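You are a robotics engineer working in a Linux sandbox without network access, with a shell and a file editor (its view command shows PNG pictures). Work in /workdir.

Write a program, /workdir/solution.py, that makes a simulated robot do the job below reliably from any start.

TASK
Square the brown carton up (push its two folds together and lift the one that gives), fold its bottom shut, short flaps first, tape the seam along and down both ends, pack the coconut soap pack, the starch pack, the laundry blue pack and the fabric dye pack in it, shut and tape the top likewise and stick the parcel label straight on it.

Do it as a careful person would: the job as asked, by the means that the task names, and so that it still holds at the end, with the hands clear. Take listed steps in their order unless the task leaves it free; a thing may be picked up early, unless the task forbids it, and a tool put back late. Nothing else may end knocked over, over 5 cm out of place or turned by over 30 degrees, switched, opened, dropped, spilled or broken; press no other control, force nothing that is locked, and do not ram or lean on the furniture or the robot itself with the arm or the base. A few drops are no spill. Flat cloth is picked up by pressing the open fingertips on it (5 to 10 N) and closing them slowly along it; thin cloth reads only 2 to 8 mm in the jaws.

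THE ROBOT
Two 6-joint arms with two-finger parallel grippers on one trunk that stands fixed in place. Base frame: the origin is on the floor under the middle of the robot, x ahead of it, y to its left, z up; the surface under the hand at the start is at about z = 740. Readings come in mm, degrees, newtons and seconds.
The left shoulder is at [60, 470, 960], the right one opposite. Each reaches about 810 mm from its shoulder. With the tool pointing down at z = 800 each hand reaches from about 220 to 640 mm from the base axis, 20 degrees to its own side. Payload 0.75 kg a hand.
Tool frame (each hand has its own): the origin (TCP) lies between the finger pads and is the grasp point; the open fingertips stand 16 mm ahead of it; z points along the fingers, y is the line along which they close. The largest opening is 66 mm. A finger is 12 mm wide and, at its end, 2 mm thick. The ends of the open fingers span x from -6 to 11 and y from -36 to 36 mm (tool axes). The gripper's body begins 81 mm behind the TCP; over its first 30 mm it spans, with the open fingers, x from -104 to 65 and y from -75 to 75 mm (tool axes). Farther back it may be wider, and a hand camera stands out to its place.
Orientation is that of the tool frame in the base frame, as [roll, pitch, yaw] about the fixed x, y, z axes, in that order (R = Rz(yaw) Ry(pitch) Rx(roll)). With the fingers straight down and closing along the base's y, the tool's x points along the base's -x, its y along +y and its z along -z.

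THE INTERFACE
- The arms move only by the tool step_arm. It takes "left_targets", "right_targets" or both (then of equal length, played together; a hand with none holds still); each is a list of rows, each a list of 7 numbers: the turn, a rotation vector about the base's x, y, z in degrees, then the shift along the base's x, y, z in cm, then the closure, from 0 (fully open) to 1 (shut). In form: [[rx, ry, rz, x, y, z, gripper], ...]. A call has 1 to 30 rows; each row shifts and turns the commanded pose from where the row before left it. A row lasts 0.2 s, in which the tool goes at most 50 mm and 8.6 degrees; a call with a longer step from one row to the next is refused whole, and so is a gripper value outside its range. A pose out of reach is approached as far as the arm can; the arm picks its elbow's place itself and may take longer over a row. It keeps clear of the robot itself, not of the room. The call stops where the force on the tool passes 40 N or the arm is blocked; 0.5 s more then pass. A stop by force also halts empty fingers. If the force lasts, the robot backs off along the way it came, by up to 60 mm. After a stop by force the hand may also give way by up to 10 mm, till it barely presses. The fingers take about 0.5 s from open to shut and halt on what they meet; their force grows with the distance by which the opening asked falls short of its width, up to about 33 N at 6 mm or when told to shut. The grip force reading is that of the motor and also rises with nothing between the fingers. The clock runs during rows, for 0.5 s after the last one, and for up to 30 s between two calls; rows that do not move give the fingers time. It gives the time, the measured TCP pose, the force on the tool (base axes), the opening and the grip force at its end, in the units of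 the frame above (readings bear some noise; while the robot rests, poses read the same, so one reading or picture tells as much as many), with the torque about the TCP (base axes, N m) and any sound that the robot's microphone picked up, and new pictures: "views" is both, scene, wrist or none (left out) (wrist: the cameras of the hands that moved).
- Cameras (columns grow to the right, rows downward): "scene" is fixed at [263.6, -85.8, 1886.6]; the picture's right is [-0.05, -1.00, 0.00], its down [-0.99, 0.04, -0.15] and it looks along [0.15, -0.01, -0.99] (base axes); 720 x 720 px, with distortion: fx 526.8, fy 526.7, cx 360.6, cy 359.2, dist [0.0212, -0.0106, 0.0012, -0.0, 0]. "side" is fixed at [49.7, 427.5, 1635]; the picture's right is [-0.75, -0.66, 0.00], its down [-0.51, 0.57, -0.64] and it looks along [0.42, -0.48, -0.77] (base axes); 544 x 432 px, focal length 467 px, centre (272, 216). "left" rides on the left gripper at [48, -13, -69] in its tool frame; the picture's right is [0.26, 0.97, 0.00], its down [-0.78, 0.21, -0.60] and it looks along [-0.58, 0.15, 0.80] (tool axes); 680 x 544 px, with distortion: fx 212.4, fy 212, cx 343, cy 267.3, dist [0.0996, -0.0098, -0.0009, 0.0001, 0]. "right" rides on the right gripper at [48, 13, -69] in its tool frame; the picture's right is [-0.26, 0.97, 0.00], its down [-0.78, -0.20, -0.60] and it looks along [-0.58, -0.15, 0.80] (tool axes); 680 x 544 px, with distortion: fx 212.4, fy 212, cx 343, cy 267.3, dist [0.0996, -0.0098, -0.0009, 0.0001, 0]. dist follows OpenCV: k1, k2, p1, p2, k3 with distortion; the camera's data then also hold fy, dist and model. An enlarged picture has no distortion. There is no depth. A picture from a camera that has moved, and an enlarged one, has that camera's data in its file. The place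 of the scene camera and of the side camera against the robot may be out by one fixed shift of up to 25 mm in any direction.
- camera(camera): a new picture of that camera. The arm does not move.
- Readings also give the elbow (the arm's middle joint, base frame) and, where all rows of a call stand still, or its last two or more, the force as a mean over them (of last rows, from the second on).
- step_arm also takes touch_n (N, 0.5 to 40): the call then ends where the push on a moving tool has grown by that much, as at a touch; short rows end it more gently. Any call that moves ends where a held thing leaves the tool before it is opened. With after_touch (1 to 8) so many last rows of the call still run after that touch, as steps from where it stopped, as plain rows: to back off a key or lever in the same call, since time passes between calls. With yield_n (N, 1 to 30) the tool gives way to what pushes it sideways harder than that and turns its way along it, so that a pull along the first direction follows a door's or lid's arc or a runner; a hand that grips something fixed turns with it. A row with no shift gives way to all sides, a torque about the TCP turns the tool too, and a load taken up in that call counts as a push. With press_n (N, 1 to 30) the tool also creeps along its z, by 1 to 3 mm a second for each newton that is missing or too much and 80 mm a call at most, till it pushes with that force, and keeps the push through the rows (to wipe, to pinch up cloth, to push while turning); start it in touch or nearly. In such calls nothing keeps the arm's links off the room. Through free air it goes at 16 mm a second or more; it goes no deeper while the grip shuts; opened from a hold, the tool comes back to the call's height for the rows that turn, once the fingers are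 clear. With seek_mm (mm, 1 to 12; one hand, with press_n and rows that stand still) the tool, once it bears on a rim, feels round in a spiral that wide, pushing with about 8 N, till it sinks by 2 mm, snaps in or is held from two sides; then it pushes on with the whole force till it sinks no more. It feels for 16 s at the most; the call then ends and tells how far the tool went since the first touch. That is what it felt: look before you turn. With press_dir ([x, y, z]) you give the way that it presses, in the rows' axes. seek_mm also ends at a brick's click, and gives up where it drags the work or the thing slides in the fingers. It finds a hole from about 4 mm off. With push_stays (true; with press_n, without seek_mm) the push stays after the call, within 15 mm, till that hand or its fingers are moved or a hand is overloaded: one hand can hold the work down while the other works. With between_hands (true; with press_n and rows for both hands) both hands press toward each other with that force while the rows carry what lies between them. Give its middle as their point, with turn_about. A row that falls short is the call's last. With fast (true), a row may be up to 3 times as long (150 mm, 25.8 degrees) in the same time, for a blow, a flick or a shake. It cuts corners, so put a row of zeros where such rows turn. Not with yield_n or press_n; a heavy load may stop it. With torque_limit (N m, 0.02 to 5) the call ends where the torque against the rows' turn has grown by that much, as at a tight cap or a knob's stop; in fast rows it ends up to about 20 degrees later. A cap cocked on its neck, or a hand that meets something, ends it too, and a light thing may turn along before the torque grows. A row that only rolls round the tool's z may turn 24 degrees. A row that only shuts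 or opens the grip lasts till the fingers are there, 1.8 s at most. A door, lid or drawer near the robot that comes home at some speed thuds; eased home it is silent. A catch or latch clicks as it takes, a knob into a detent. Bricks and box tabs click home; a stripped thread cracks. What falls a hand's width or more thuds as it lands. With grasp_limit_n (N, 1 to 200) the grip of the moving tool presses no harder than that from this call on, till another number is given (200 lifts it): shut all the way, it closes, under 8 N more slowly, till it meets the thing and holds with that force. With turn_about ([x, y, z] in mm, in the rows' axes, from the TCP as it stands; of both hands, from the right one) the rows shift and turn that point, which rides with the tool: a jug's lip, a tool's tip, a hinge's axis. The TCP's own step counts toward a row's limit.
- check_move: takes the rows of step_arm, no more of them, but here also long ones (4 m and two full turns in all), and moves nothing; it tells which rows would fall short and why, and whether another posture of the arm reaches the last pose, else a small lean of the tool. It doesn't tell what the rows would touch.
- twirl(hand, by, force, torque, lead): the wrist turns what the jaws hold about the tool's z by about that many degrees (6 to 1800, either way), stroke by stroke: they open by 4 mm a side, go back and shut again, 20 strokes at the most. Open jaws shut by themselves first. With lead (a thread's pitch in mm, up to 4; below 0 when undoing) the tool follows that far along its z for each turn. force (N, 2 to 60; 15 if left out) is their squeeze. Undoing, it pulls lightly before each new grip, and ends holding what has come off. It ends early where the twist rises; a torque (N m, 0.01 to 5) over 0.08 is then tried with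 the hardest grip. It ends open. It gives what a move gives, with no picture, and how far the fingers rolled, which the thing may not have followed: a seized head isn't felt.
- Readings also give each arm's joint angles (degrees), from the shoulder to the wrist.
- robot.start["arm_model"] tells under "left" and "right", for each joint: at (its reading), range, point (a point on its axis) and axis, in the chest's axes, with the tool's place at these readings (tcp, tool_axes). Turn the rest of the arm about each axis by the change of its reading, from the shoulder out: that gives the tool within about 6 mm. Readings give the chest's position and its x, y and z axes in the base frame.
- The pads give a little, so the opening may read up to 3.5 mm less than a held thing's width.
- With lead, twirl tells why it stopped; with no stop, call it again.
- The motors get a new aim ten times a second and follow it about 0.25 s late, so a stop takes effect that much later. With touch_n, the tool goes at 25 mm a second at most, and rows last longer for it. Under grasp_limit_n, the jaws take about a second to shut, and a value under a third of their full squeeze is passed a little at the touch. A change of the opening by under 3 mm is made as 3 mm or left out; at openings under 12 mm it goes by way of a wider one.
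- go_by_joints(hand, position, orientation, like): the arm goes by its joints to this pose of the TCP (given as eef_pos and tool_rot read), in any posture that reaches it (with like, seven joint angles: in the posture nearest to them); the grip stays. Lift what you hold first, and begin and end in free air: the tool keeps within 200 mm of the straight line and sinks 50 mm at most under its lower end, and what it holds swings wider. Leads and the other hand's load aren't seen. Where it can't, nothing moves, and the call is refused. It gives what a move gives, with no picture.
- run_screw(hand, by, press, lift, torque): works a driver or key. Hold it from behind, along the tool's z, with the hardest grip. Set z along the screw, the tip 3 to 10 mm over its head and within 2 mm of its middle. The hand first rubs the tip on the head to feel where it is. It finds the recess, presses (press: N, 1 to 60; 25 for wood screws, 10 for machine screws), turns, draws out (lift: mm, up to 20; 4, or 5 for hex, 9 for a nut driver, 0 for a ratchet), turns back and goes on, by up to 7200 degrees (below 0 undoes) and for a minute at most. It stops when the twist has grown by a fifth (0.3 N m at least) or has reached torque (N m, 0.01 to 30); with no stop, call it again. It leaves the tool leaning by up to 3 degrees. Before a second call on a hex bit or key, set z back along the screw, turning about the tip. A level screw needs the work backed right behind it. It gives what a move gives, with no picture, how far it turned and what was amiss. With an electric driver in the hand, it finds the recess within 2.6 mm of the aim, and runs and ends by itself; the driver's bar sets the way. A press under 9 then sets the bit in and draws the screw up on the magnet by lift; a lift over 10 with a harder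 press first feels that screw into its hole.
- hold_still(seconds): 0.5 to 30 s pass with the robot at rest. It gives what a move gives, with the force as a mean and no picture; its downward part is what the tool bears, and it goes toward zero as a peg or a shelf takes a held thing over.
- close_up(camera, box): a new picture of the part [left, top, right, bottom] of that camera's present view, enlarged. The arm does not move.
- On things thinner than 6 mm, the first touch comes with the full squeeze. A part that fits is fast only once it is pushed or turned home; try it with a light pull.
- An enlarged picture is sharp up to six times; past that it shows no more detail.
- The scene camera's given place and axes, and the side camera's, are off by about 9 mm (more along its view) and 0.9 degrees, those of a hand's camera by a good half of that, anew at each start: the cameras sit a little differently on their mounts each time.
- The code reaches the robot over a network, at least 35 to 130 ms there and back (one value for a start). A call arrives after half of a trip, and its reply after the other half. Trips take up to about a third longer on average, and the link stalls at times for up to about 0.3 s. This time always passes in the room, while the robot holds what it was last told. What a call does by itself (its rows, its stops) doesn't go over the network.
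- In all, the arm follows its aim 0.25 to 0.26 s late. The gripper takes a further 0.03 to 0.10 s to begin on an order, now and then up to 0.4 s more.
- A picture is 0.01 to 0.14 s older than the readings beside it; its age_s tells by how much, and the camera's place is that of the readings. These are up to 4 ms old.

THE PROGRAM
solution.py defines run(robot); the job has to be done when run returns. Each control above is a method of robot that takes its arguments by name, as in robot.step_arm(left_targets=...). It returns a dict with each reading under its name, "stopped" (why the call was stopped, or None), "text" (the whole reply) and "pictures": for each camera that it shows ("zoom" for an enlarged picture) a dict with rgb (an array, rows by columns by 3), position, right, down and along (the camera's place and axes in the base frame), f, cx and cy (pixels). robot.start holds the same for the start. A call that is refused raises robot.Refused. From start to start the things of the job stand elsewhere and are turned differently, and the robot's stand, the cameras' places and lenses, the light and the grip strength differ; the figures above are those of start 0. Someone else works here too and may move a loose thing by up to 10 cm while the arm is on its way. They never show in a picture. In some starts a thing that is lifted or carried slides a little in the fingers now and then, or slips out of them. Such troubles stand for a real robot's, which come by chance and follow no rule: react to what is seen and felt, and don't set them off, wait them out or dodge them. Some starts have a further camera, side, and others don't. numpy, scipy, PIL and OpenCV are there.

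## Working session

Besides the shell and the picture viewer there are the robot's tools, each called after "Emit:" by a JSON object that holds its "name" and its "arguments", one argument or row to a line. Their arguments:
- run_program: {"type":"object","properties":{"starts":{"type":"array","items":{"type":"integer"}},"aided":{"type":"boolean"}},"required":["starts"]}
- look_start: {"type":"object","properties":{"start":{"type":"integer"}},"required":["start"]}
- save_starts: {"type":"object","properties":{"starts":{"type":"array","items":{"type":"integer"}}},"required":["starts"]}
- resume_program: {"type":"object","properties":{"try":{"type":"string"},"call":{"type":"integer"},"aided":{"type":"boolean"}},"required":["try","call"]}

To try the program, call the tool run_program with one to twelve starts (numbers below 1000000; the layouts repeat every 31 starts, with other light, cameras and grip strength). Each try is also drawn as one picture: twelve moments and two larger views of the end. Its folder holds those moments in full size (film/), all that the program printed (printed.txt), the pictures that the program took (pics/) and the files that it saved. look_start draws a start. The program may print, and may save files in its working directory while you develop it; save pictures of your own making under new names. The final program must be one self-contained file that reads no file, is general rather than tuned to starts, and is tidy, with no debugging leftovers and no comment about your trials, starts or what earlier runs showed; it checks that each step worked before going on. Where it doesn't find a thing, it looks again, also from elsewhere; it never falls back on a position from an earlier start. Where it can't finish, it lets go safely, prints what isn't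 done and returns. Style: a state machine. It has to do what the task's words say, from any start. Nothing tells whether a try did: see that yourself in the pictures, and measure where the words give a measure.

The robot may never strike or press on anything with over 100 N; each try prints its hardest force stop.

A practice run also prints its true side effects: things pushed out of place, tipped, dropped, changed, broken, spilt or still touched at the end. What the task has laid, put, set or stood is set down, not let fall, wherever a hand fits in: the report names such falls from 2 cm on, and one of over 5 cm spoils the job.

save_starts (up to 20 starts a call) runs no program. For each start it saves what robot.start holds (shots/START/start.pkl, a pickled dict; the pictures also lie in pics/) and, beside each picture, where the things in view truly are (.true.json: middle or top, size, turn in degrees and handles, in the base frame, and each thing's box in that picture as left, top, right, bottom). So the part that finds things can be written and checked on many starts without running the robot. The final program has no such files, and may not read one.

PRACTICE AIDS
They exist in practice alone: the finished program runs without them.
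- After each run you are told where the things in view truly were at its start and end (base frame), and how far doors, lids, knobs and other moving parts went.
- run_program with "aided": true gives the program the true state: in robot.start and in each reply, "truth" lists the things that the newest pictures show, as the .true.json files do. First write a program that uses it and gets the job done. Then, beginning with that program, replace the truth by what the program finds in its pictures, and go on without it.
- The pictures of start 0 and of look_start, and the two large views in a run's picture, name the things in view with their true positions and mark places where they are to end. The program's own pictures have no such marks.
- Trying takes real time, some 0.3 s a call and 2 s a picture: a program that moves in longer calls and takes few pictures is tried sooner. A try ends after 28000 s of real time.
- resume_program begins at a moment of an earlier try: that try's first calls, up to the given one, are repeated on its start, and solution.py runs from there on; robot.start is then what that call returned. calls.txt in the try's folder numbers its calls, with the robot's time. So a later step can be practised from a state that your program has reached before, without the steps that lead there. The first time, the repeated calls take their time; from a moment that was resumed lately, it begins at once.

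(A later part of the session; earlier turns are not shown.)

```bash
cd /workdir; sed -n 420,1050p src/d_job.py; cat src/e_machine.py
```

```text
    def fold_short_flaps(self):
        body = self.body
        K = self.carton
        hinge = SEAM_HEIGHT[self.face] - 7
        slant = 20

        def fork(hand, angle, along, grip, off=0.0):
            out = K.u * SIDE[hand]
            lean = np.interp(angle, [90, 150], [20, 7])
            z = -Z - out * tan(lean) + K.n * tan(slant)
            R = axes(z, np.cross(K.n, z))
            p = K.at(SIDE[hand] * LENGTH / 2, 23 + 0.6 * slant, hinge) + (Z * cos(angle) - out * sin(angle)) * along
            p = p + (out * cos(angle) + Z * sin(angle)) * (CARD + off + 3 * sin(angle))
            return Way(p + R[:, 1] * (1 - grip) * FULL_OPENING / 2 * np.sign(R[:, 1] @ -out), R, grip)

        def both(poses, step):
            body.move({hand: [fork(hand, *pose) for pose in poses] for hand in HANDS}, step)

        def trial(option):
            nonlocal slant
            slant = option
            return {hand: [fork(hand, 0, 88, 0.1, 25), fork(hand, 150, 56, 1.0)] for hand in HANDS}

        slant = body.choose((20, 24, 28, 32, 36), trial)
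        body.swing({hand: fork(hand, 0, 88, 0.1, 25) for hand in HANDS})
        self.confirm("carton", "scene", *HANDS)
        both([(0, 62, 0.1, 14)], 12)
        body.settle(*HANDS, within=2.5)
        both([(0, 62, 0.3), (10, 62, 0.3), (25, 61, 0.3), (45, 60, 0.3)], 5)
        both([(70, 58, 0.4), (90, 54, 0.4), (100, 48, 0.4)], 8)
        deepest = 150 if self.face == "bottom" else 146
        both([(100, 56, 1.0)] + [(a, 56, 1.0) for a in np.linspace(110, deepest, 4)], 7)
        body.move({hand: Way(push=(K.u * SIDE[hand] - Z) * 11) for hand in HANDS})
        body.wait(20)
        body.move({hand: Way(push=ZERO) for hand in HANDS})
        both([(a, 56, 1.0) for a in (125, 100, 70)] + [(30, 100, 1.0)], 14)
        if self.find_carton(*[standing(self.face, 85, long) for long in (SPREAD[self.face], -5)]).shape[2::2].min() < 70:
            raise Trouble("a short flap did not stay folded")
        return self.fold_long_flaps

    def at_long_flap(self, K, hand, angle, along, off=0.0, push=0.0, lean=0.0):
        """A shut fingertip by a long flap folded in by angle: along it from its crease, and off its outer face."""
        out = -K.n * SIDE[hand]
        normal = out * cos(angle) + Z * sin(angle)
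        aside = -SIDE[hand] * np.interp(abs(angle), [10, 55], [17 if off >= 0 else 4, 0])
        p = K.at(aside, -SIDE[hand] * WIDTH / 2, SEAM_HEIGHT[self.face] - CARD)
        p = p + (Z * cos(angle) - out * sin(angle)) * along + normal * (CARD + off)
        return Way(p, leaning(K.n, (K.u * SIDE[hand], 36), (out, lean)), 1.0, -normal * push)

    def fold_long_flaps(self):
        body, K = self.body, self.carton

        def ways(poses, more):
            return {hand: [self.at_long_flap(K, hand, *pose, lean + more) for *pose, lean in poses] for hand in HANDS}

        folding = [(0, 56, 9, 0, 0), (10, 56, 8, 3, 0), (20, 56, 7, 6, 0), (30, 56, 5, 8, 0), (45, 56, 3, 9, 0),
                   (60, 55, 1, 10, 0), (75, 54, 0, 12, 0), (90, 54, 0, 14, 0)]
        leaving = [(75, 54, 0, 6, 0), (55, 56, 0, 0, 0), (25, 100, 0, 0, 0)]
        if self.face == "bottom":
            above, beside = (0, 110, 28, 0, 0), (0, 58, 24, 0, 0)
        else:
            above, beside = (0, 110, 72, 0, 20), (0, 36, 68, 0, 20)
            folding = [(-35, 56, 16, 0, 20), (-20, 56, 14, 2, 14), (0, 56, 12, 2, 5), *folding]
        more = body.choose((0, 4, 8, 12, 16), lambda more: ways([above, beside, *folding, *leaving], more), 2)
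        body.swing({hand: way for hand, (way,) in ways([above], more).items()})
        self.confirm("carton", "scene", *HANDS)
        body.move(ways([beside], more), 14)
        body.move(ways(folding, more), 5)
        body.wait(4)
        body.move(ways(leaving, more), 12)
        if self.find_carton(standing(self.face, 88, 53, 12), standing(self.face, 85, 0, 12)).shape[1::2].min() < 35:
            raise Trouble("a long flap did not stay folded")
        self.done.add(f"fold the {self.face} shut")
        return self.fetch_gun

    # ---- the tape gun

    def take_handle(self, at, force):
        body = self.body
        self.gun_handled = True
        self.done.discard("put the tape gun back")
        body.move({"right": at}, 15)
        body.settle("right")
        body.grip("right", 0.52, grasp_limit_n=200)
        if not 17 < body.grip("right", 1.0, grasp_limit_n=force) < 27:
            raise Trouble("the tape gun's handle is not in the fingers")

    def slide_gun(self, goal):
        """Takes the lying tape gun by its handle and slides it to the goal."""
        body, G = self.body, self.seen["tape gun"].place

        def plan(option):
            side, lean = option
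            start, end, ways = G.at(GUN_BALANCE[0]), goal.at(GUN_BALANCE[0]), []
            for k in np.linspace(0, 1, 7):
                P = Place(*(start + (end - start) * k)[:2], G.heading + wrap(goal.heading - G.heading) * k).moved(-GUN_BALANCE[0])
                R = leaning(P.n * side, (-P.u, lean))
                ways.append(Way(P.at(*GUN_GRIP) + Z * GUN_HEIGHT + R @ FINGERTIPS, R))
            return {"right": [Way(ways[0].p + Z * 120, ways[0].R, 0.25), *ways, Way(ways[-1].p + Z * 120, R)]}

        option = body.choose([(side, lean) for lean in (GUN_LEAN, 8, 25) for side in (1, -1)], plan)
        body.swing({"right": plan(option)["right"][0]})
        G = self.confirm("tape gun", "right")
        _, at, *sliding, above = plan(option)["right"]
        self.take_handle(at, 200)
        body.move({"right": sliding}, 10, 5)
        body.grip("right", 0.4)
        body.move({"right": above}, 15)
        if not self.find_gun().near(goal, 15, 12):
            raise Trouble("the tape gun did not slide to its place")

    def lifting(self, G):
        """The waypoints that raise the handle of the gun lying at G, with its nose on the table, and then lift it."""
        def plan(twist):
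            H = Place(*G.at(*GUN_GRIP)[:2], G.heading + twist)
            ways = []
            for droop, lean in zip(np.linspace(0, GUN_ANGLE, 5), np.linspace(GUN_LEAN, 0, 5)):
                R = leaning(-H.n, (-H.u, lean))
                handle = Z * (GUN_HEIGHT + GUN_GRIP[2]) - H.u * GUN_NOSE
                ways.append(Way(H.at(GUN_NOSE) + turn(H.n * droop) @ handle + R @ FINGERTIPS, R))
            return {"right": [Way(ways[0].p + Z * 120, ways[0].R), *ways, Way(ways[-1].p + Z * 100 + X * 35, R)]}

        return plan(self.body.choose(sorted(range(-16, 17), key=abs), plan, 1.5))["right"]

    def fetch_gun(self):
        """Grips the handle lightly and raises it, so that the gun swings in the jaws with its nose on the table."""
        body, arm, places = self.body, self.body.arms["right"], (self.gun_home, self.gun_aside)
        body.grip("right", 0.25)
        G = self.find_gun()
        if arm.leeway(self.lifting(G)) < 0:
            self.gun_home, self.gun_aside = places
            self.slide_gun(self.gun_aside)
        body.swing({"right": self.lifting(self.seen["tape gun"].place)[0]._replace(grip=0.25)})
        _, flat, *raised, lifted = self.lifting(self.confirm("tape gun", "right"))
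        self.take_handle(flat, 12)
        self.gun_axes = np.stack([vec(cos(GUN_ANGLE), 0, sin(GUN_ANGLE)), -Y, vec(sin(GUN_ANGLE), 0, -cos(GUN_ANGLE))], 1)
        arm.weight, arm.weight_at = GUN_WEIGHT * 0.75, ZERO
        body.move({"right": raised}, 10)
        body.grip("right", 1.0, grasp_limit_n=200)
        arm.weight, arm.weight_at = GUN_WEIGHT, self.gun_axes @ (GUN_BALANCE - GUN_GRIP)
        body.move({"right": lifted}, 14)
        self.check_gun()
        return self.hold_flaps

    def carries_gun(self):
        return self.body.holds("right") and self.body.arms["right"].weight > 0

    def measure_gun(self):
        """Measures how the gun sits in the fingers and makes its roller the working point; False if it isn't seen."""
        arm = self.body.arms["right"]
        hold = self.body.holds("right") and self.eyes.gun_in_hand(self.gun_axes)
        if hold:
            handle, self.gun_axes = hold
            arm.point = handle + self.gun_axes @ GUN_ROLLER
            arm.load = [cylinder(handle + self.gun_axes @ vec(x, y, 0), self.gun_axes, r + 14, 34) for x, y, r in GUN_DISCS]
        return bool(hold)

    def check_gun(self):
        if not self.measure_gun():
            raise Trouble("the tape gun does not sit in the fingers")

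    def roller(self, u, z, tilt, push=ZERO, twist=0):
        """The roller's middle over the seam, z above the shut flaps, the handle tilted toward the far end.

        The gun gives in the jaws before its roller bears on a wall, so the hand may twist on about its grip.
        It also leans a little across the seam, so that the load swings it against the hand's body and not away.
        """
        K = self.carton
        upright = np.stack([-Z, K.u, -K.n], 1) @ pitch(2 + tilt / 21)
        gun, hand = (turn(-K.n * angle) @ upright for angle in (tilt, tilt + twist))
        p = K.at(u, 0, SEAM_HEIGHT[self.face] + z) + (hand - gun) @ (GUN_ROLLER - GUN_GRIP)
        return Way(p, hand @ self.gun_axes.T, None, push)

    def on_wall(self, end, z, tilt, out=0):
        """The roller pressed on the near (1) or the far (-1) end wall."""
        return self.roller(end * (ROLLING + out), z + self.droop, tilt, -end * self.carton.u * 4.5, -end * self.twist)

    def roll_wall(self, end, start, stop):
        """Rolls along an end wall, and again with more pressure unless the tape is heard to unroll."""
        body, tilt = self.body, WALL_TILT[end]
        for attempt, twist in enumerate(WALL_TWIST[end] + vec(0, 3, 5)):
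            self.twist = self.droop = 0
            if attempt:
                body.move({"right": self.roller(end * (ROLLING + 14), start, tilt)}, 4)
            self.measure_gun()
            landing = [self.roller(end * (ROLLING + 14), start, tilt), self.on_wall(end, start, tilt)]
            self.twist = twist
            body.move({"right": [*landing, self.on_wall(end, start, tilt)]}, 4)
            self.droop = np.clip(-4 - body.miss("right")[2], 0, 8)
            body.sounds = []
            body.move({"right": self.on_wall(end, stop, tilt)}, 3)
            if "rip" in body.sounds and body.miss("right")[2] < 12:
                return True
        return False

    def hold_flaps(self):
        """Presses both long flaps down with the open left hand."""
        body = self.body
        K = self.carton
        top = SEAM_HEIGHT[self.face]
        R = leaning(K.n, (-K.u, 45))
        body.swing({"left": Way(K.at(-40, 0, top + 100), R, 0.15)})
        self.confirm("carton", "scene", "left")
        body.move({"left": [Way(K.at(5, 0, top + 65)), Way(K.at(5, 0, top + 47))]}, 12)
        body.settle("left")
        body.move({"left": [Way(K.at(5, 0, top + 27), push=-Z * 8), Way(K.at(5, 0, top + 4), R, 0.5, -Z * 20)]}, 5)
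        return self.start_tape

    def start_tape(self):
        """Rolls the tape up the near end."""
        body, roller, depth, tilt = self.body, self.roller, TAPE_DOWN[self.face][0], WALL_TILT[1]
        body.swing({"right": roller(ROLLING + 35, 25, 6)})
        self.check_gun()
        body.move({"right": [roller(ROLLING + 22, -15, 0), roller(ROLLING + 14, -depth, tilt)]}, 15)
        body.settle("right", within=2)
        if not self.roll_wall(1, -depth, -10):
            raise Trouble("the tape did not take hold")
        return self.round_edge

    def round_edge(self):
        """Rolls up over the near edge and along the first part of the seam."""
        body, roller = self.body, self.roller
        body.move({"right": [self.on_wall(1, 10, WALL_TILT[1]), roller(110, 24, 0), roller(92, 22, 0)]}, 4)
        body.sounds = []
        body.move({"right": [roller(92, 12, 0, -Z * 14), roller(58, 12, 10, -Z * 14)]}, 4)
        if set(body.sounds) & {"rip", "snap"} != {"rip"}:
            raise Trouble("the tape did not come round the edge")
        return self.shift_hold

    def shift_hold(self):
        """Moves the left hand off the seam, while the roller keeps the flaps down."""
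        body, K, top = self.body, self.carton, SEAM_HEIGHT[self.face]
        self.nudge({"left": Z * 18}, 6)
        body.move({"left": [Way(K.at(-20, 10, top + 35), grip=1.0),
                            Way(K.at(-50, 58, top + 25), leaning(K.n, (K.n, 42), (-K.u, 20)))]}, 12)
        self.track_carton()
        body.move({"left": [Way(self.carton.at(-50, 58, top + 3)), Way(push=-Z * 22)]}, 6)
        return self.tape_seam

    def tape_seam(self):
        """Rolls the rest of the seam, up to the far edge."""
        body = self.body
        body.sounds = []
        body.move({"right": self.roller(-94, 12, 10, -Z * 14)}, 8)
        behind = np.clip(body.miss("right") @ self.carton.u, 0, 10)
        self.track_carton()
        body.move({"right": self.roller(-102 - behind, 12, 10, -Z * 14)}, 4)
        return self.tape_far_end

    def tape_far_end(self):
        """Carries the tape over the far edge and rolls it down the wall."""
        body, roller, tilt = self.body, self.roller, WALL_TILT[-1]
        body.move({"right": [roller(-ROLLING - 10, 17, 20), roller(-ROLLING - 20, 0, 50), roller(-ROLLING - 14, -23, tilt)]}, 6, 5)
        self.strip_whole = set(body.sounds) & {"rip", "snap"} == {"rip"}
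        self.roll_wall(-1, -23, -TAPE_DOWN[self.face][1])
        return self.cut_tape

    def cut_tape(self):
        """Tips the blade into the tape."""
        body, depth = self.body, TAPE_DOWN[self.face][1]
        for rise, tilt in ((3, 52), (3, 45), (3, 40), (3, 35), (4, 30), (7, 25), (12, 20)):
            if "snap" not in body.sounds:
                blade = max(0, 25 * cos(tilt) - 10 * sin(tilt) - ROLLER_RADIUS)
                body.move({"right": self.on_wall(-1, rise - depth, tilt, blade)}, 3, 3)
        return self.clear_seam

    def clear_seam(self):
        body, K, roller = self.body, self.carton, self.roller
        body.move({"right": [roller(-ROLLING - 33, -35, 38), roller(-ROLLING - 45, 0, 25), roller(-ROLLING - 20, 50, 5)]}, 14)
        self.nudge({"left": Z * 30})
        self.nudge({"left": Z * 60 + K.n * 30 - K.u * 40}, 25)
        self.park("left")
        body.move({"right": roller(ROLLING + 30, 35, 8)})
        if not self.strip_whole or "snap" not in body.sounds:
            raise Trouble("the tape was not laid and cut in one piece")
        self.done.add(f"tape the {self.face}")
        return self.lay_gun_down

    def lift_gun_clear(self):
        """Takes the gun off the carton from wherever its roller is, and the left hand after it."""
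        body, K, top = self.body, self.carton, SEAM_HEIGHT[self.face]
        p, R = body.aim("right")
        if Block(K, 400, 240, top + 40).distance(p[None]) < 0:
            (u, _, z), nose = K.local(p) - Z * top, R @ self.gun_axes[:, 0]
            u += 25 * np.sign(u) * (z < 5)
            body.move({"right": [self.roller(u, z + 10, min(38, atan2(nose @ K.u, -nose[2]))), self.roller(u, 60, 5)]}, 12)
< truncated lines 287-361 >
...HANDS, hold(K, 215, 60, 0, 30, 0))))
        self.confirm("carton", "scene", *HANDS)
        both([hold(K, balance, 60, 0, 14, 0)], 15)
        body.settle(*HANDS)
        both([hold(K, balance, 60, 0, 0, 0), hold(K, balance, 60, 0)], 4)
        both([hold(K, balance + 40, 60, 0)], 12)
        if (body.miss("right") - body.miss("left")) @ K.n > 25:
            raise Trouble("the carton is not between the hands")
        both([hold(K, 195, 70, 0), *rolled(way)], 12, 6)
        self.face, self.station = "top", S
        rest = SEAM_HEIGHT["bottom"] - balance
        both([hold(S, 150, 72, 180), hold(S, rest + 15, 66, 180)], 12, 5)
        both([hold(S, rest - 2, 66, 180), hold(S, rest - 2, 66, 180, 0, 0), hold(S, rest, 66, 180, 14, 0)], 4)
        both([hold(S, 215, 55, 180, 30, 0)], 15)
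        for arm in body.arms.values():
            arm.unload()
        return self.check_turn

    def check_turn(self):
        """The carton's outline is the same either way up, so the tape at the foot of an end wall has to tell."""
        self.find_carton(standing("top", 0, 0, 3), near=self.station)
        if not self.tape_shows(32, "left"):
            self.face = "bottom"
            raise Trouble("the carton did not turn over")
        return self.spread_flaps

    def spread_flaps(self):
        """Bends the long flaps outward, to make room for the hand."""
        body, K = self.body, self.carton

        def both(poses, step):
            body.move({hand: [self.at_long_flap(K, hand, *pose) for pose in poses] for hand in HANDS}, step)

        body.swing({hand: self.at_long_flap(K, hand, 0, 110, -30) for hand in HANDS})
        self.confirm("carton", "scene", *HANDS)
        both([(0, 62, -24)], 14)
        body.settle(*HANDS, within=2.5)
        both([(0, 60, -11), (-10, 60, -10, -2), (-20, 60, -8, -3), (-35, 58, -6, -5), (-50, 58, -5, -6), (-65, 58, -4, -7)], 5)
        body.wait(3)
        both([(-45, 60, -6, -2), (-25, 62, -14), (-10, 115, -20)], 12)
        if self.find_carton(standing("top", 0, SPREAD["top"]), standing("top", 0, -10, 12)).shape[1::2].max() > -22:
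            raise Trouble("a long flap did not stay spread")
        return self.fetch_pack

    def next_pack(self):
        return next((name for name in PACKS if f"pack the {name}" not in self.done), None)

    def fetch_pack(self):
        """Takes the next pack from wherever it lies."""
        body, K, name = self.body, self.carton, self.next_pack()
        try:
            P = self.find_from_above("left", lying_pack(name), self.seen[name].place, (130, 130), range(-90, 90, 10))
        except Trouble:
            P = self.find_from_above("left", lying_pack(name), K.moved(0, 40), (260, 260), range(-90, 90, 10))
        (_, width, height), lean = PACKS[name][0], PACKING[name][2]
        toward = unit((P.centre - SHOULDER["left"]) * [1, 1, 0])
        obstacles = [Block(K, 227, 250, 180)]
        if Block(K, LENGTH, WIDTH, 100).distance(P.centre[None]) < 0:
            obstacles = [wall for side in (1, -1) for wall in (Block(K.moved(side * (LENGTH / 2 + 50)), 100, 300, 175),
                                                               Block(K.moved(0, side * (WIDTH / 2 + 50)), 300, 100, 105))]

        def plan(option):
            roll, more, facing, pull = option
            F = Place(*P.centre[:2], P.heading + facing)
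            R = turn(F.u * roll) @ leaning(F.n, (-F.u, lean + more))
            tip = F.at(0, 0, TRAY_FLOOR + height - PACK_BITE)
            above = tip + Z * 40 - R[:, 2] * 30
            return {"left": [Way(p, R) for p in (above + Z * 140 - toward * pull, above + Z * 60 - toward * pull / 2, above, tip)]}

        option = body.choose(product((0, 8, -8, 16, -16), (0, 8, -8, 14), (0, 180), (0, 80, 130)), plan, 6, obstacles)
        high, over, _, _ = plan(option)["left"]
        body.swing({"left": high._replace(grip=0.0)})
        body.move({"left": over})
        P = self.confirm(name, "left")
        *lifted, at = plan(option)["left"]
        body.move({"left": [lifted[-1], at]}, 14)
        body.settle("left")
        if abs(body.grip("left", 1.0) - width) > 6:
            body.grip("left", 0.0)
            raise Trouble(f"the {name} is not in the fingers")
        body.move({"left": lifted[::-1]}, 14)
        return self.stow_pack

    def stow_pack(self):
        body, K, name = self.body, self.carton, self.next_pack()
        (length, width, height), (u, n, lean) = PACKS[name][0], PACKING[name]
        roll, low = 12 * np.sign(n), FLOOR + height - PACK_BITE + 10

        def inside(u, n, z, lean, roll=0):
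            return Way(K.at(u, n, z), turn(K.u * roll) @ leaning(K.n, (-K.u, lean)))

        def plan(lean):
            return {"left": [inside(-40, 0, 240, 25), inside(-12, 0, 140, max(lean, 10)),
                             inside((u - 12) / 2, n / 3, 95, lean, roll / 3), inside(u, n * 0.85, low + 25, lean, roll)]}

        lean = body.choose([lean + more for more in (0, 4, 8, 12)], plan)
        outside, entry = inside(-140, 40, 250, 25), plan(lean)["left"]
        body.swing({"left": outside})
        self.confirm("carton", "scene", "right")
        body.move({"left": entry[:2]}, 16)
        body.settle("left", within=2)
        body.move({"left": [*entry[2:], inside(u, n - 4 * np.sign(n), low, lean, roll)]}, 8)
        body.grip("left", 1 - (width + 8) / FULL_OPENING)
        body.move({"left": [*entry[::-1], outside]}, 16)
        slot = self.find_carton(standing("top", 0, SPREAD["top"])).place.moved(u, n)
        spots = np.mgrid[-length / 3:length / 3:9j, -width / 3:width / 3:5j, FLOOR + height:200:200].T[0]
        if self.eyes.look(["scene"], slot.centre, 200)[0].evidence(BROWN, slot.placed(spots)).mean() > 0.3:
            raise Trouble(f"the {name} is not in its place in the carton")
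        self.done.add(f"pack the {name}")
        return self.fetch_pack if self.next_pack() else self.fold_short_flaps

    # ---- the label

    def at_label(self, F, u, z, dip, grip=None):
        """The right fingertips on a label that points along F.u and slopes down by dip."""
        askew = self.label_hold[0]
        along, normal = F.u * cos(dip) - Z * sin(dip), F.u * sin(dip) + Z * cos(dip)
        return Way(F.at(u, 0, z), axes(along * cos(askew) + F.n * sin(askew), normal), grip)

    def label_place(self):
        """Along the seam on the left flap, pointing so that the hand comes from the right."""
        return self.carton.moved(0, LABEL_ASIDE, 0 if self.label_hold[0] > 0 else 180)

    def label_ways(self, F):
        """Brings the label's far end down on the carton and lowers the near end round it."""
        top, free, steeper = SEAM_HEIGHT["top"], LABEL[0] - LABEL_BITE, (abs(self.label_hold[0]) - 30) / 3
        arc = [self.at_label(F, LABEL[0] / 2 - free * cos(slope), top + 3 + free * sin(slope), dip + steeper)
               for slope, dip in ((48, 38), (36, 36), (24, 34), (13, 33), (5, 32))]
        return [Way(arc[0].p + Z * 50, arc[0].R), *arc]

    def fetch_label(self):
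        body = self.body
        L = self.find_label()
        bite, shelf = LABEL_BITE - LABEL[0] / 2, FEEDER[2]
        between = Way(vec(400, -280, 1050), leaning(-X))

        def plan(option):
            self.label_hold = option
            dip = option[1]
            poses = ((bite - 32, shelf + 80, dip, 0.55), (bite - 30, shelf + 12, dip), (bite, shelf, dip),
                     (bite - 12, shelf + 35, dip), (bite - 15, shelf + 150, dip))
            return {"right": [*[self.at_label(L, *pose) for pose in poses], between, *self.label_ways(self.label_place())]}

        option = body.choose([(askew, dip) for dip in (35, 42) for askew in (30, 40, -30, -40, 48, -48)], plan, 4)
        body.swing({"right": plan(option)["right"][0]})
        L = self.confirm("label", "scene", "right")
        before, at, *lifted = plan(option)["right"][1:5]
        body.move({"right": before}, 12)
        body.settle("right")
        body.move({"right": at}, 6)
        body.settle("right")
        body.grip("right", 1.0)
        body.move({"right": lifted}, 8)
        body.swing({"right": between})
        return self.lay_label

    def lay_label(self):
        """Allows for how the label sits in the fingers, lays it down and pins it with the left hand before letting go."""
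        body, K, F, top = self.body, self.carton, self.label_place(), SEAM_HEIGHT["top"]
        body.swing({"right": self.label_ways(F)[0]})
        self.confirm("carton", "scene", "left")
        tips = body.pose("right")[0]
        T = Place(*tips[:2], F.heading)
        held = self.find([held_label(tips[2] - TABLE, 45)], T, (20, 20), range(-24, 25, 6),
                         lambda attempt: self.from_aside(attempt, ["left"]))
        twist, bite = wrap(held.place.heading - T.heading) * cos(held.shape[0]), LABEL[0] / 2 - LABEL_BITE
        above, *arc = self.label_ways(F.moved(-bite, 0, -twist).moved(bite, -T.local(held.place.centre)[1]))
        body.move({"right": above})
        body.swing({"left": Way(F.at(35, 0, top + 90) + K.n * 50, leaning(K.u, (K.n, 36), (-K.u, 5)), 1.0)})
        body.move({"right": arc[0]}, 10)
        body.settle("right")
        self.label_down = True
        body.move({"right": arc[1:]}, 6)
        body.move({"left": [Way(F.at(30, 0, top + 30) + K.n * 5), Way(F.at(30, 0, top + 1)), Way(push=-Z * 10)]}, 8)
        body.move({"left": Way(F.at(0, 0, top + 1))}, 6)
        body.grip("right", 0.75)
        body.move({"right": [Way(arc[-1].p - F.u * 28 + Z * 6), Way(arc[-1].p - F.u * 45 + Z * 90)]}, 6)
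        self.nudge({"left": Z * 50})
        self.park("right")
        return self.press_label

    def press_label(self):
        body = self.body
        F, top = self.carton.moved(0, LABEL_ASIDE), SEAM_HEIGHT["top"]
        R = leaning(F.n, (-F.u, 28))
        body.swing({"left": Way(F.at(0, 0, top + 50), R, 0.2)})
        for u, grip in ((0, 0.2), (44, 0.2), (44, 0.8), (-44, 0.8), (-44, 0.2)):
            body.move({"left": [Way(F.at(u, 0, top + 20), grip=grip), Way(F.at(u, 0, top + 3)), Way(push=-Z * 12),
                                Way(push=ZERO), Way(F.at(u, 0, top + 20))]}, 10)
        self.nudge({"left": Z * 60})
        K = self.find_carton(standing("top", 90, 90, 3)).place
        L = self.find([flat_label(top)], self.label_place(), (50, 50), range(-24, 25, 6), self.from_aside).place
        corners = np.abs(K.local(upright_box(L, (*LABEL, 0), 0, WHITE)[0][1])).max(0)
        if abs(wrap(L.heading - K.heading, 180)) > 8 or corners[0] > END_WALL or corners[1] > WIDTH / 2 + 2 * CARD:
            print("The label is on the carton, but not straight on its top.")
        else:
            self.done.add("stick the label on")
        return None

    # ---- after a trouble

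    def recover(self, failed):
        """Takes the hands out of the work, looks at how things stand and gives the state to go on from."""
        body = self.body
        if self.carries_gun():
            self.lift_gun_clear()
            return self.lay_gun_down
        if failed == self.stow_pack and body.holds("left"):
            self.withdraw("left")
            self.find_carton(self.seen["carton"].thing, hands=["right"])
            return failed
        if failed == self.lay_label and not self.label_down:
            return self.recover_label()
        self.release(failed)
        if failed in (self.make_room, self.square, self.stand_up):
            seen = self.find_carton(lying(FLAT, 0.2), lying(20), lying(50), lying(83), standing("bottom", 0, 0, 3))
            if len(seen.shape) == 1 and seen.shape[0] < 70:
                return self.size_up
            self.done.add("square the carton up")
            return self.stand_up if len(seen.shape) == 1 else self.fold_short_flaps
        if failed in (self.fold_short_flaps, self.fold_long_flaps):
            seen = self.find_carton(*[standing(self.face, short, long, 15) for short, long
                                      in ((85, SPREAD[self.face]), (85, 0), (88, 53), (45, SPREAD[self.face]), (0, SPREAD[self.face]))])
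            return self.fold_long_flaps if seen.shape[1::2].max() > 30 else self.fold_short_flaps
        if self.gun_handled or failed in (self.fetch_gun, self.check_seam):
            return self.tidy_gun
        if failed in (self.turn_over, self.check_turn):
            if self.face == "top":
                return self.check_turn
            self.find_carton(standing("bottom", 90, 90, 3))
            return self.turn_over
        if failed == self.spread_flaps:
            self.find_carton(standing("top", 0, 0, 12), standing("top", 0, SPREAD["top"], 12))
        elif self.done:
            self.find_carton(self.seen["carton"].thing)
        return {self.stow_pack: self.fetch_pack, self.lay_label: self.press_label}.get(failed, failed)

    def recover_label(self):
        """Keeps the fingers shut on the label, unless it is seen to be on the feeder still."""
        self.withdraw("right", "left")
        self.find_carton(self.seen["carton"].thing)
        try:
            self.find_label()
        except Trouble:
            return self.lay_label
        return self.fetch_label

    def release(self, failed):
        """Sets down what is being carried, lets go and takes the hands clear."""
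        body = self.body
        if failed == self.turn_over and body.arms["left"].point[0]:
            self.set_down(*HANDS)
            across = unit(body.aim("left")[0] - body.aim("right")[0])
            self.nudge({"left": across * 15, "right": -across * 15})
        for hand in HANDS:
            if body.arms[hand].grip == 1 and body.opening(hand) > 2 and failed != self.fetch_label:
                self.set_down(hand)
        self.let_go(*HANDS)

    def give_up(self, failed):
        """Leaves the work as it is, with the tape gun back on the table and the hands clear."""
        for _ in range(4):
            try:
                if self.carries_gun():
                    self.lift_gun_clear()
                    self.lay_gun_down()
                self.release(failed)
                self.park(*HANDS)
                return
            except Trouble as trouble:
                print(f"While letting go: {trouble}.")


def work(job, state):
    """Runs the states; after a trouble it recovers and goes on, up to three times for each state of a step."""
    troubles, failed = Counter(), None
    while state:
        try:
            state, failed = job.recover(failed) if failed else state(), None
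        except Trouble as trouble:
            print(f"{state.__name__}: {trouble}.")
            key, failed = (state.__name__, job.face, job.next_pack()), state
            troubles[key] += 1
            if troubles[key] > 3:
                return job.give_up(failed)


def run(robot):
    job = Job(robot)
    work(job, job.get_ready)
    undone = [step for step in STEPS if step not in job.done]
    print(f"Not done: {'; '.join(undone)}." if undone else "The parcel is packed, taped and labelled.")
```

```bash
cd /workdir; cat dev/p.sh; grep -n "== " runs/069_start73/log.txt | head -30; sed -n '/== square/,/== recover/p' runs/069_start73/log.txt | head -60 | cut -c1-220; sed -n 700,785p src/d_job.py
```

```text
#!/bin/sh
# p.sh dir from to: log lines of these calls
awk -v a=$2 -v b=$3 '{ if (match($0,/[#@][0-9]+/)) n=substr($0,RSTART+1,RLENGTH-1)+0; if (n>=a && n<=b) print }' /workdir/runs/$1/log.txt | sed "s/the force on the tool passed its limit//; s/(the readings.*//; s/ | .*//; s/{'heard': //" | grep -v "'stopped'" | cut -c1-${4:-140}
1:== get_ready @0 t0
2:== calibrate @2 t4
10:== survey @42 t94
16:== size_up @56 t113
19:== square @63 t121
40:== recover:square @89 t180
42:== size_up @92 t180
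45:== square @99 t192
59:== recover:square @118 t238
61:== size_up @121 t238
64:== square @128 t251
78:== recover:square @147 t296
80:== size_up @150 t296
83:== square @157 t310
97:== give_up:square @176 t355
98:== end @176 t355
== square @63 t121
 conf#67 carton [503 36] -121 [1] s0.92 d0.2 err [0.2 0.2] 0.1 | bW178
 conf#68 tape gu [425 -333] 14 s0.97 d0.3 err [1.3 -0.1] -0.2
#69 l p[533 157 750] e[-1 0 2] F[-15 7 5] g0 r p[332 -175 748] e[-2 1 -1] F[2 3 5] g13
#70 l p[535 156 744] e[1 -2 9] F[-14 8 12] g0 r p[332 -175 744] e[-2 0 8] F[-11 -12 28] g13
#71 l p[532 156 744] e[0 2 0] F[18 -6 -7] g0 r p[338 -168 750] e[-1 0 0] F[-9 -8 3] g13
#72 l p[531 153 744] e[2 3 0] F[20 10 0] g0 r p[341 -163 747] e[-6 -8 -4] F[-22 -28 8] g13
#73 l p[534 155 749] e[2 1 4] F[-12 4 2] g0 r p[339 -169 750] e[0 0 0] F[-8 -9 4] g13
#74 l p[531 150 748] e[2 1 4] F[20 8 0] g0 r p[341 -162 751] e[-5 -7 -3] F[-20 -26 10] g13
#75 r p[343 -159 768] e[-6 -8 -8] F[-13 -20 -8] g13
#76 l p[532 155 747] e[3 5 3] F[3 6 -1] g0 r p[358 -138 831] e[-1 -3 -2] F[-4 -7 -6] g13
#77 l p[533 157 747] e[4 7 2] F[14 0 -3] g0 r p[391 -85 882] e[2 0 4] F[-10 -15 6] g13
#78 l p[535 161 801] e[-2 -1 -2] F[-22 4 2] g0 r p[431 -15 897] e[3 3 11] F[-9 -11 5] g13
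#79 l p[491 88 796] e[4 8 -6] F[21 -5 -7] g0 r p[385 -97 897] e[5 3 10] F[7 9 6] g13
#80 l p[559 201 964] e[-1 1 2] F[-26 5 -3] g0 r p[396 -75 874] e[1 0 -2] F[-9 -11 -1] g13
#81 r p[428 -21 833] e[1 1 -1] F[-10 -14 1] g13
#83 r p[366 -125 887] e[2 1 0] F[8 11 -1] g13
#84 r p[315 -213 959] e[2 0 0] F[0 1 -8] g13
 see#88 carton [515 106] -122 [30] s0.94 d0.2 err [-0.3 0.5] 0.5 | bW149 lW31
TROUBLE square the carton did not stay square
 T bW149 lW31 ('c', [509, 107, 742], -122.0, 0) ('gun', [504, -292, 769], 14.0, 0)
== recover:square @89 t180
== square @99 t192
 conf#103 carton [515 106] -122 [30] s0.95 d0.2 err [-0.5 0.4] 0.5 | bW149 lW31 rW31
 conf#104 tape gu [425 -333] 14 s0.97 d0.3 err [1.3 -0. ] -0.1
#105 l p[548 224 755] e[0 -2 4] F[-17 5 9] g0 r p[352 -93 829] e[0 1 -2] F[3 3 5] g13
#106 l p[548 219 750] e[5 1 6] F[1 1 9] g0 r p[402 -16 876] e[1 -1 -2] F[-10 -15 0] g13
#107 l p[553 232 803] e[2 2 1] F[-20 3 3] g0 r p[442 51 885] e[1 0 -1] F[-16 -24 -2] g13
#108 l p[490 133 798] e[3 6 -5] F[20 -4 -1] g0 r p[379 -52 883] e[2 -1 -3] F[8 12 0] g13
#109 l p[561 247 963] e[1 1 1] F[-25 2 -4] g0 r p[394 -26 873] e[2 1 -3] F[-10 -13 -1] g13
#110 r p[427 27 833] e[2 2 -1] F[-12 -18 1] g13
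#112 r p[364 -76 885] e[3 2 -2] F[8 13 0] g13
#113 r p[311 -164 956] e[2 0 -3] F[0 -1 -8] g13
 see#117 carton [515 106] -124 [50] s0.96 d0.2 err [-0.7 0.4] 0.1 | bW129 lW51
TROUBLE square the carton did not stay square
 T bW129 lW51 ('c', [509, 107, 742], -124.0, 0) ('gun', [504, -292, 769], 14.0, 0)
== recover:square @118 t238
== square @128 t251
 conf#132 carton [515 106] -124 [51] s0.99 d0.2 err [-0.2 0.3] 0.1 | bW129 lW51 rW51
 conf#133 tape gu [425 -333] 14 s0.97 d0.4 err [1.3 0. ] -0.2
#134 l p[553 223 755] e[1 -1 5] F[-16 5 8] g0 r p[366 -54 873] e[1 1 -3] F[3 2 5] g13
#135 l p[552 218 750] e[4 1 6] F[10 -1 8] g0 r p[397 -9 876] e[2 1 -2] F[-10 -14 0] g13
#136 l p[557 232 802] e[2 4 0] F[-22 3 3] g0 r p[441 55 885] e[2 1 -2] F[-16 -23 -3] g13
#137 l p[490 134 796] e[2 6 -6] F[20 -4 -2] g0 r p[374 -45 884] e[3 1 -2] F[8 12 -1] g13
#138 l p[566 246 964] e[0 2 1] F[-26 3 -3] g0 r p[389 -21 872] e[2 0 -4] F[-9 -14 -2] g13
#139 r p[423 31 833] e[2 2 -1] F[-12 -18 1] g13
#141 r p[356 -70 885] e[3 2 -2] F[8 12 0] g13
#142 r p[299 -155 956] e[2 0 -3] F[0 2 -6] g13
 see#146 carton [517 106] -126 [50] s0.83 d0.2 err [-1.1 -0.1] -0.1 | bW129 lW51
TROUBLE square the carton did not stay square
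 T bW129 lW51 ('c', [511, 106, 742], -126.0, 0) ('gun', [504, -292, 769], 14.0, 0)
== recover:square @147 t296
== square @157 t310
 conf#161 carton [517 105] -126 [51] s1.00 d0.2 err [-0.5 -0.1] -0.2 | bW129 lW51 rW51
 conf#162 tape gu [425 -333] 14 s0.97 d0.3 err [1.3 -0.1] -0.1
#163 l p[562 220 759] e[3 -2 9] F[-15 5 11] g0 r p[363 -48 873] e[2 1 -2] F[2 3 5] g13
#164 l p[557 214 751] e[3 -1 7] F[4 0 9] g0 r p[394 -5 876] e[2 1 -2] F[-10 -14 -1] g13
#165 l p[564 229 803] e[2 3 1] F[-11 2 4] g0 r p[440 57 886] e[2 0 -1] F[-16 -24 -2] g13
#166 l p[494 134 797] e[3 6 -5] F[20 -2 -2] g0 r p[369 -39 884] e[1 1 -2] F[8 13 -2] g13
#167 l p[573 243 964] e[0 1 2] F[-25 3 -3] g0 r p[385 -17 872] e[1 0 -4] F[-9 -13 -1] g13
        body, K, top = self.body, self.carton, SEAM_HEIGHT[self.face]
        p, R = body.aim("right")
        if Block(K, 400, 240, top + 40).distance(p[None]) < 0:
            (u, _, z), nose = K.local(p) - Z * top, R @ self.gun_axes[:, 0]
            u += 25 * np.sign(u) * (z < 5)
            body.move({"right": [self.roller(u, z + 10, min(38, atan2(nose @ K.u, -nose[2]))), self.roller(u, 60, 5)]}, 12)
            self.withdraw("left")
            self.park("left")
            body.move({"right": self.roller(ROLLING + 30, 60, 8)})
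        else:
            self.withdraw("right", "left")
            self.park("left")

    def near_home(self, within):
        """The gun's place on the way from where it belongs to where it was slid aside."""
        way = self.gun_aside.centre - self.gun_home.centre
        return self.gun_home.shifted(way * min(1, within / (np.linalg.norm(way) + 1)))

    def gun_rest(self):
        """The gun stays aside while the carton stands bottom up; then it goes as near home as the carton allows."""
        if self.face == "bottom":
            return self.gun_aside
        return min(map(self.near_home, (0, 7, 14, 21, 28)), key=lambda G: crowding(self.carton, "top", G))

    def lay_gun_down(self):
        body, arm = self.body, self.body.arms["right"]
        arm.point = FINGERTIPS
        above, flat, *raised, lifted = self.lifting(self.gun_rest())
        body.swing({"right": lifted})
        body.move({"right": raised[-1]}, 10)
        arm.unload()
        body.move({"right": [*raised[-2::-1], Way(flat.p - Z * 2, flat.R)]}, 10)
        body.grip("right", 0.25, grasp_limit_n=200)
        body.move({"right": above}, 15)
        return self.tidy_gun

    def tidy_gun(self):
        def near(G, goal, distance):
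            return G.moved(GUN_BALANCE[0]).near(goal.moved(GUN_BALANCE[0]), distance, 18)

        rest = self.gun_rest()
        if not near(self.find_gun(), rest, 28 if rest.near(self.gun_home, 10, 5) else 14):
            self.slide_gun(rest)
        if near(self.seen["tape gun"].place, self.gun_home, 45):
            self.done.add("put the tape gun back")
        return self.check_seam

    def check_seam(self):
        """Makes sure that the flaps lie shut, that the gap between them shows nowhere and that both ends are taped."""
        top = SEAM_HEIGHT[self.face]
        seen = self.find_carton(standing(self.face, 90, 90, 12), standing(self.face, 88, 53, 12))
        if f"tape the {self.face}" not in self.done:
            return self.fetch_gun
        if seen.shape[1::2].min() < 75 or self.eyes.bare_seam(seen.place, top) or not self.tape_shows(top - 34, *HANDS):
            self.done.remove(f"tape the {self.face}")
            raise Trouble("the tape does not cover the seam and both ends")
        return self.turn_over if self.face == "bottom" else self.fetch_label

    # ---- turning it over and packing it

    def turn_over(self):
        """Squeezes the carton by its long walls; the open left hand rolls it about a corner of the right fingers."""
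        body = self.body
        K, S, aloft = self.carton, self.choose_station("top", self.near_home(28)), Place(375, -10, -28)
        balance, wall = 96, WIDTH / 2 + CARD

        def hold(P, z, lean, roll, gap=0.0, push=18):
            aim = -P.n * sin(lean) - Z * cos(lean)
            left = Way(P.at(0, wall + gap + 8.5 * cos(lean), z), axes(aim, turn(P.n * roll) @ -P.u), 0.45, -P.n * push)
            right = Way(P.at(0, -wall - gap - 2, z), leaning(P.n, (-P.n, 52), (P.u, 35)) @ yaw(-20), 1.0, P.n * push)
            return left, right

        def both(poses, *pace):
            body.move(dict(zip(HANDS, map(list, zip(*poses)))), *pace)

        def rolled(way):
            return [hold(aloft, 205, 90, way * a) for a in (0, 60, 120, 180)]

        body.arms["left"].point, body.arms["right"].point = FINGERTIPS + X * 2.5, FINGER_CORNER
        way = body.choose((1, -1), lambda way: {"left": [pose[0] for pose in rolled(way)]})
        body.swing(dict(zip(HANDS, hold(K, 215, 60, 0, 30, 0))))
        self.confirm("carton", "scene", *HANDS)
        both([hold(K, balance, 60, 0, 14, 0)], 15)
        body.settle(*HANDS)
        both([hold(K, balance, 60, 0, 0, 0), hold(K, balance, 60, 0)], 4)
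        both([hold(K, balance + 40, 60, 0)], 12)
```

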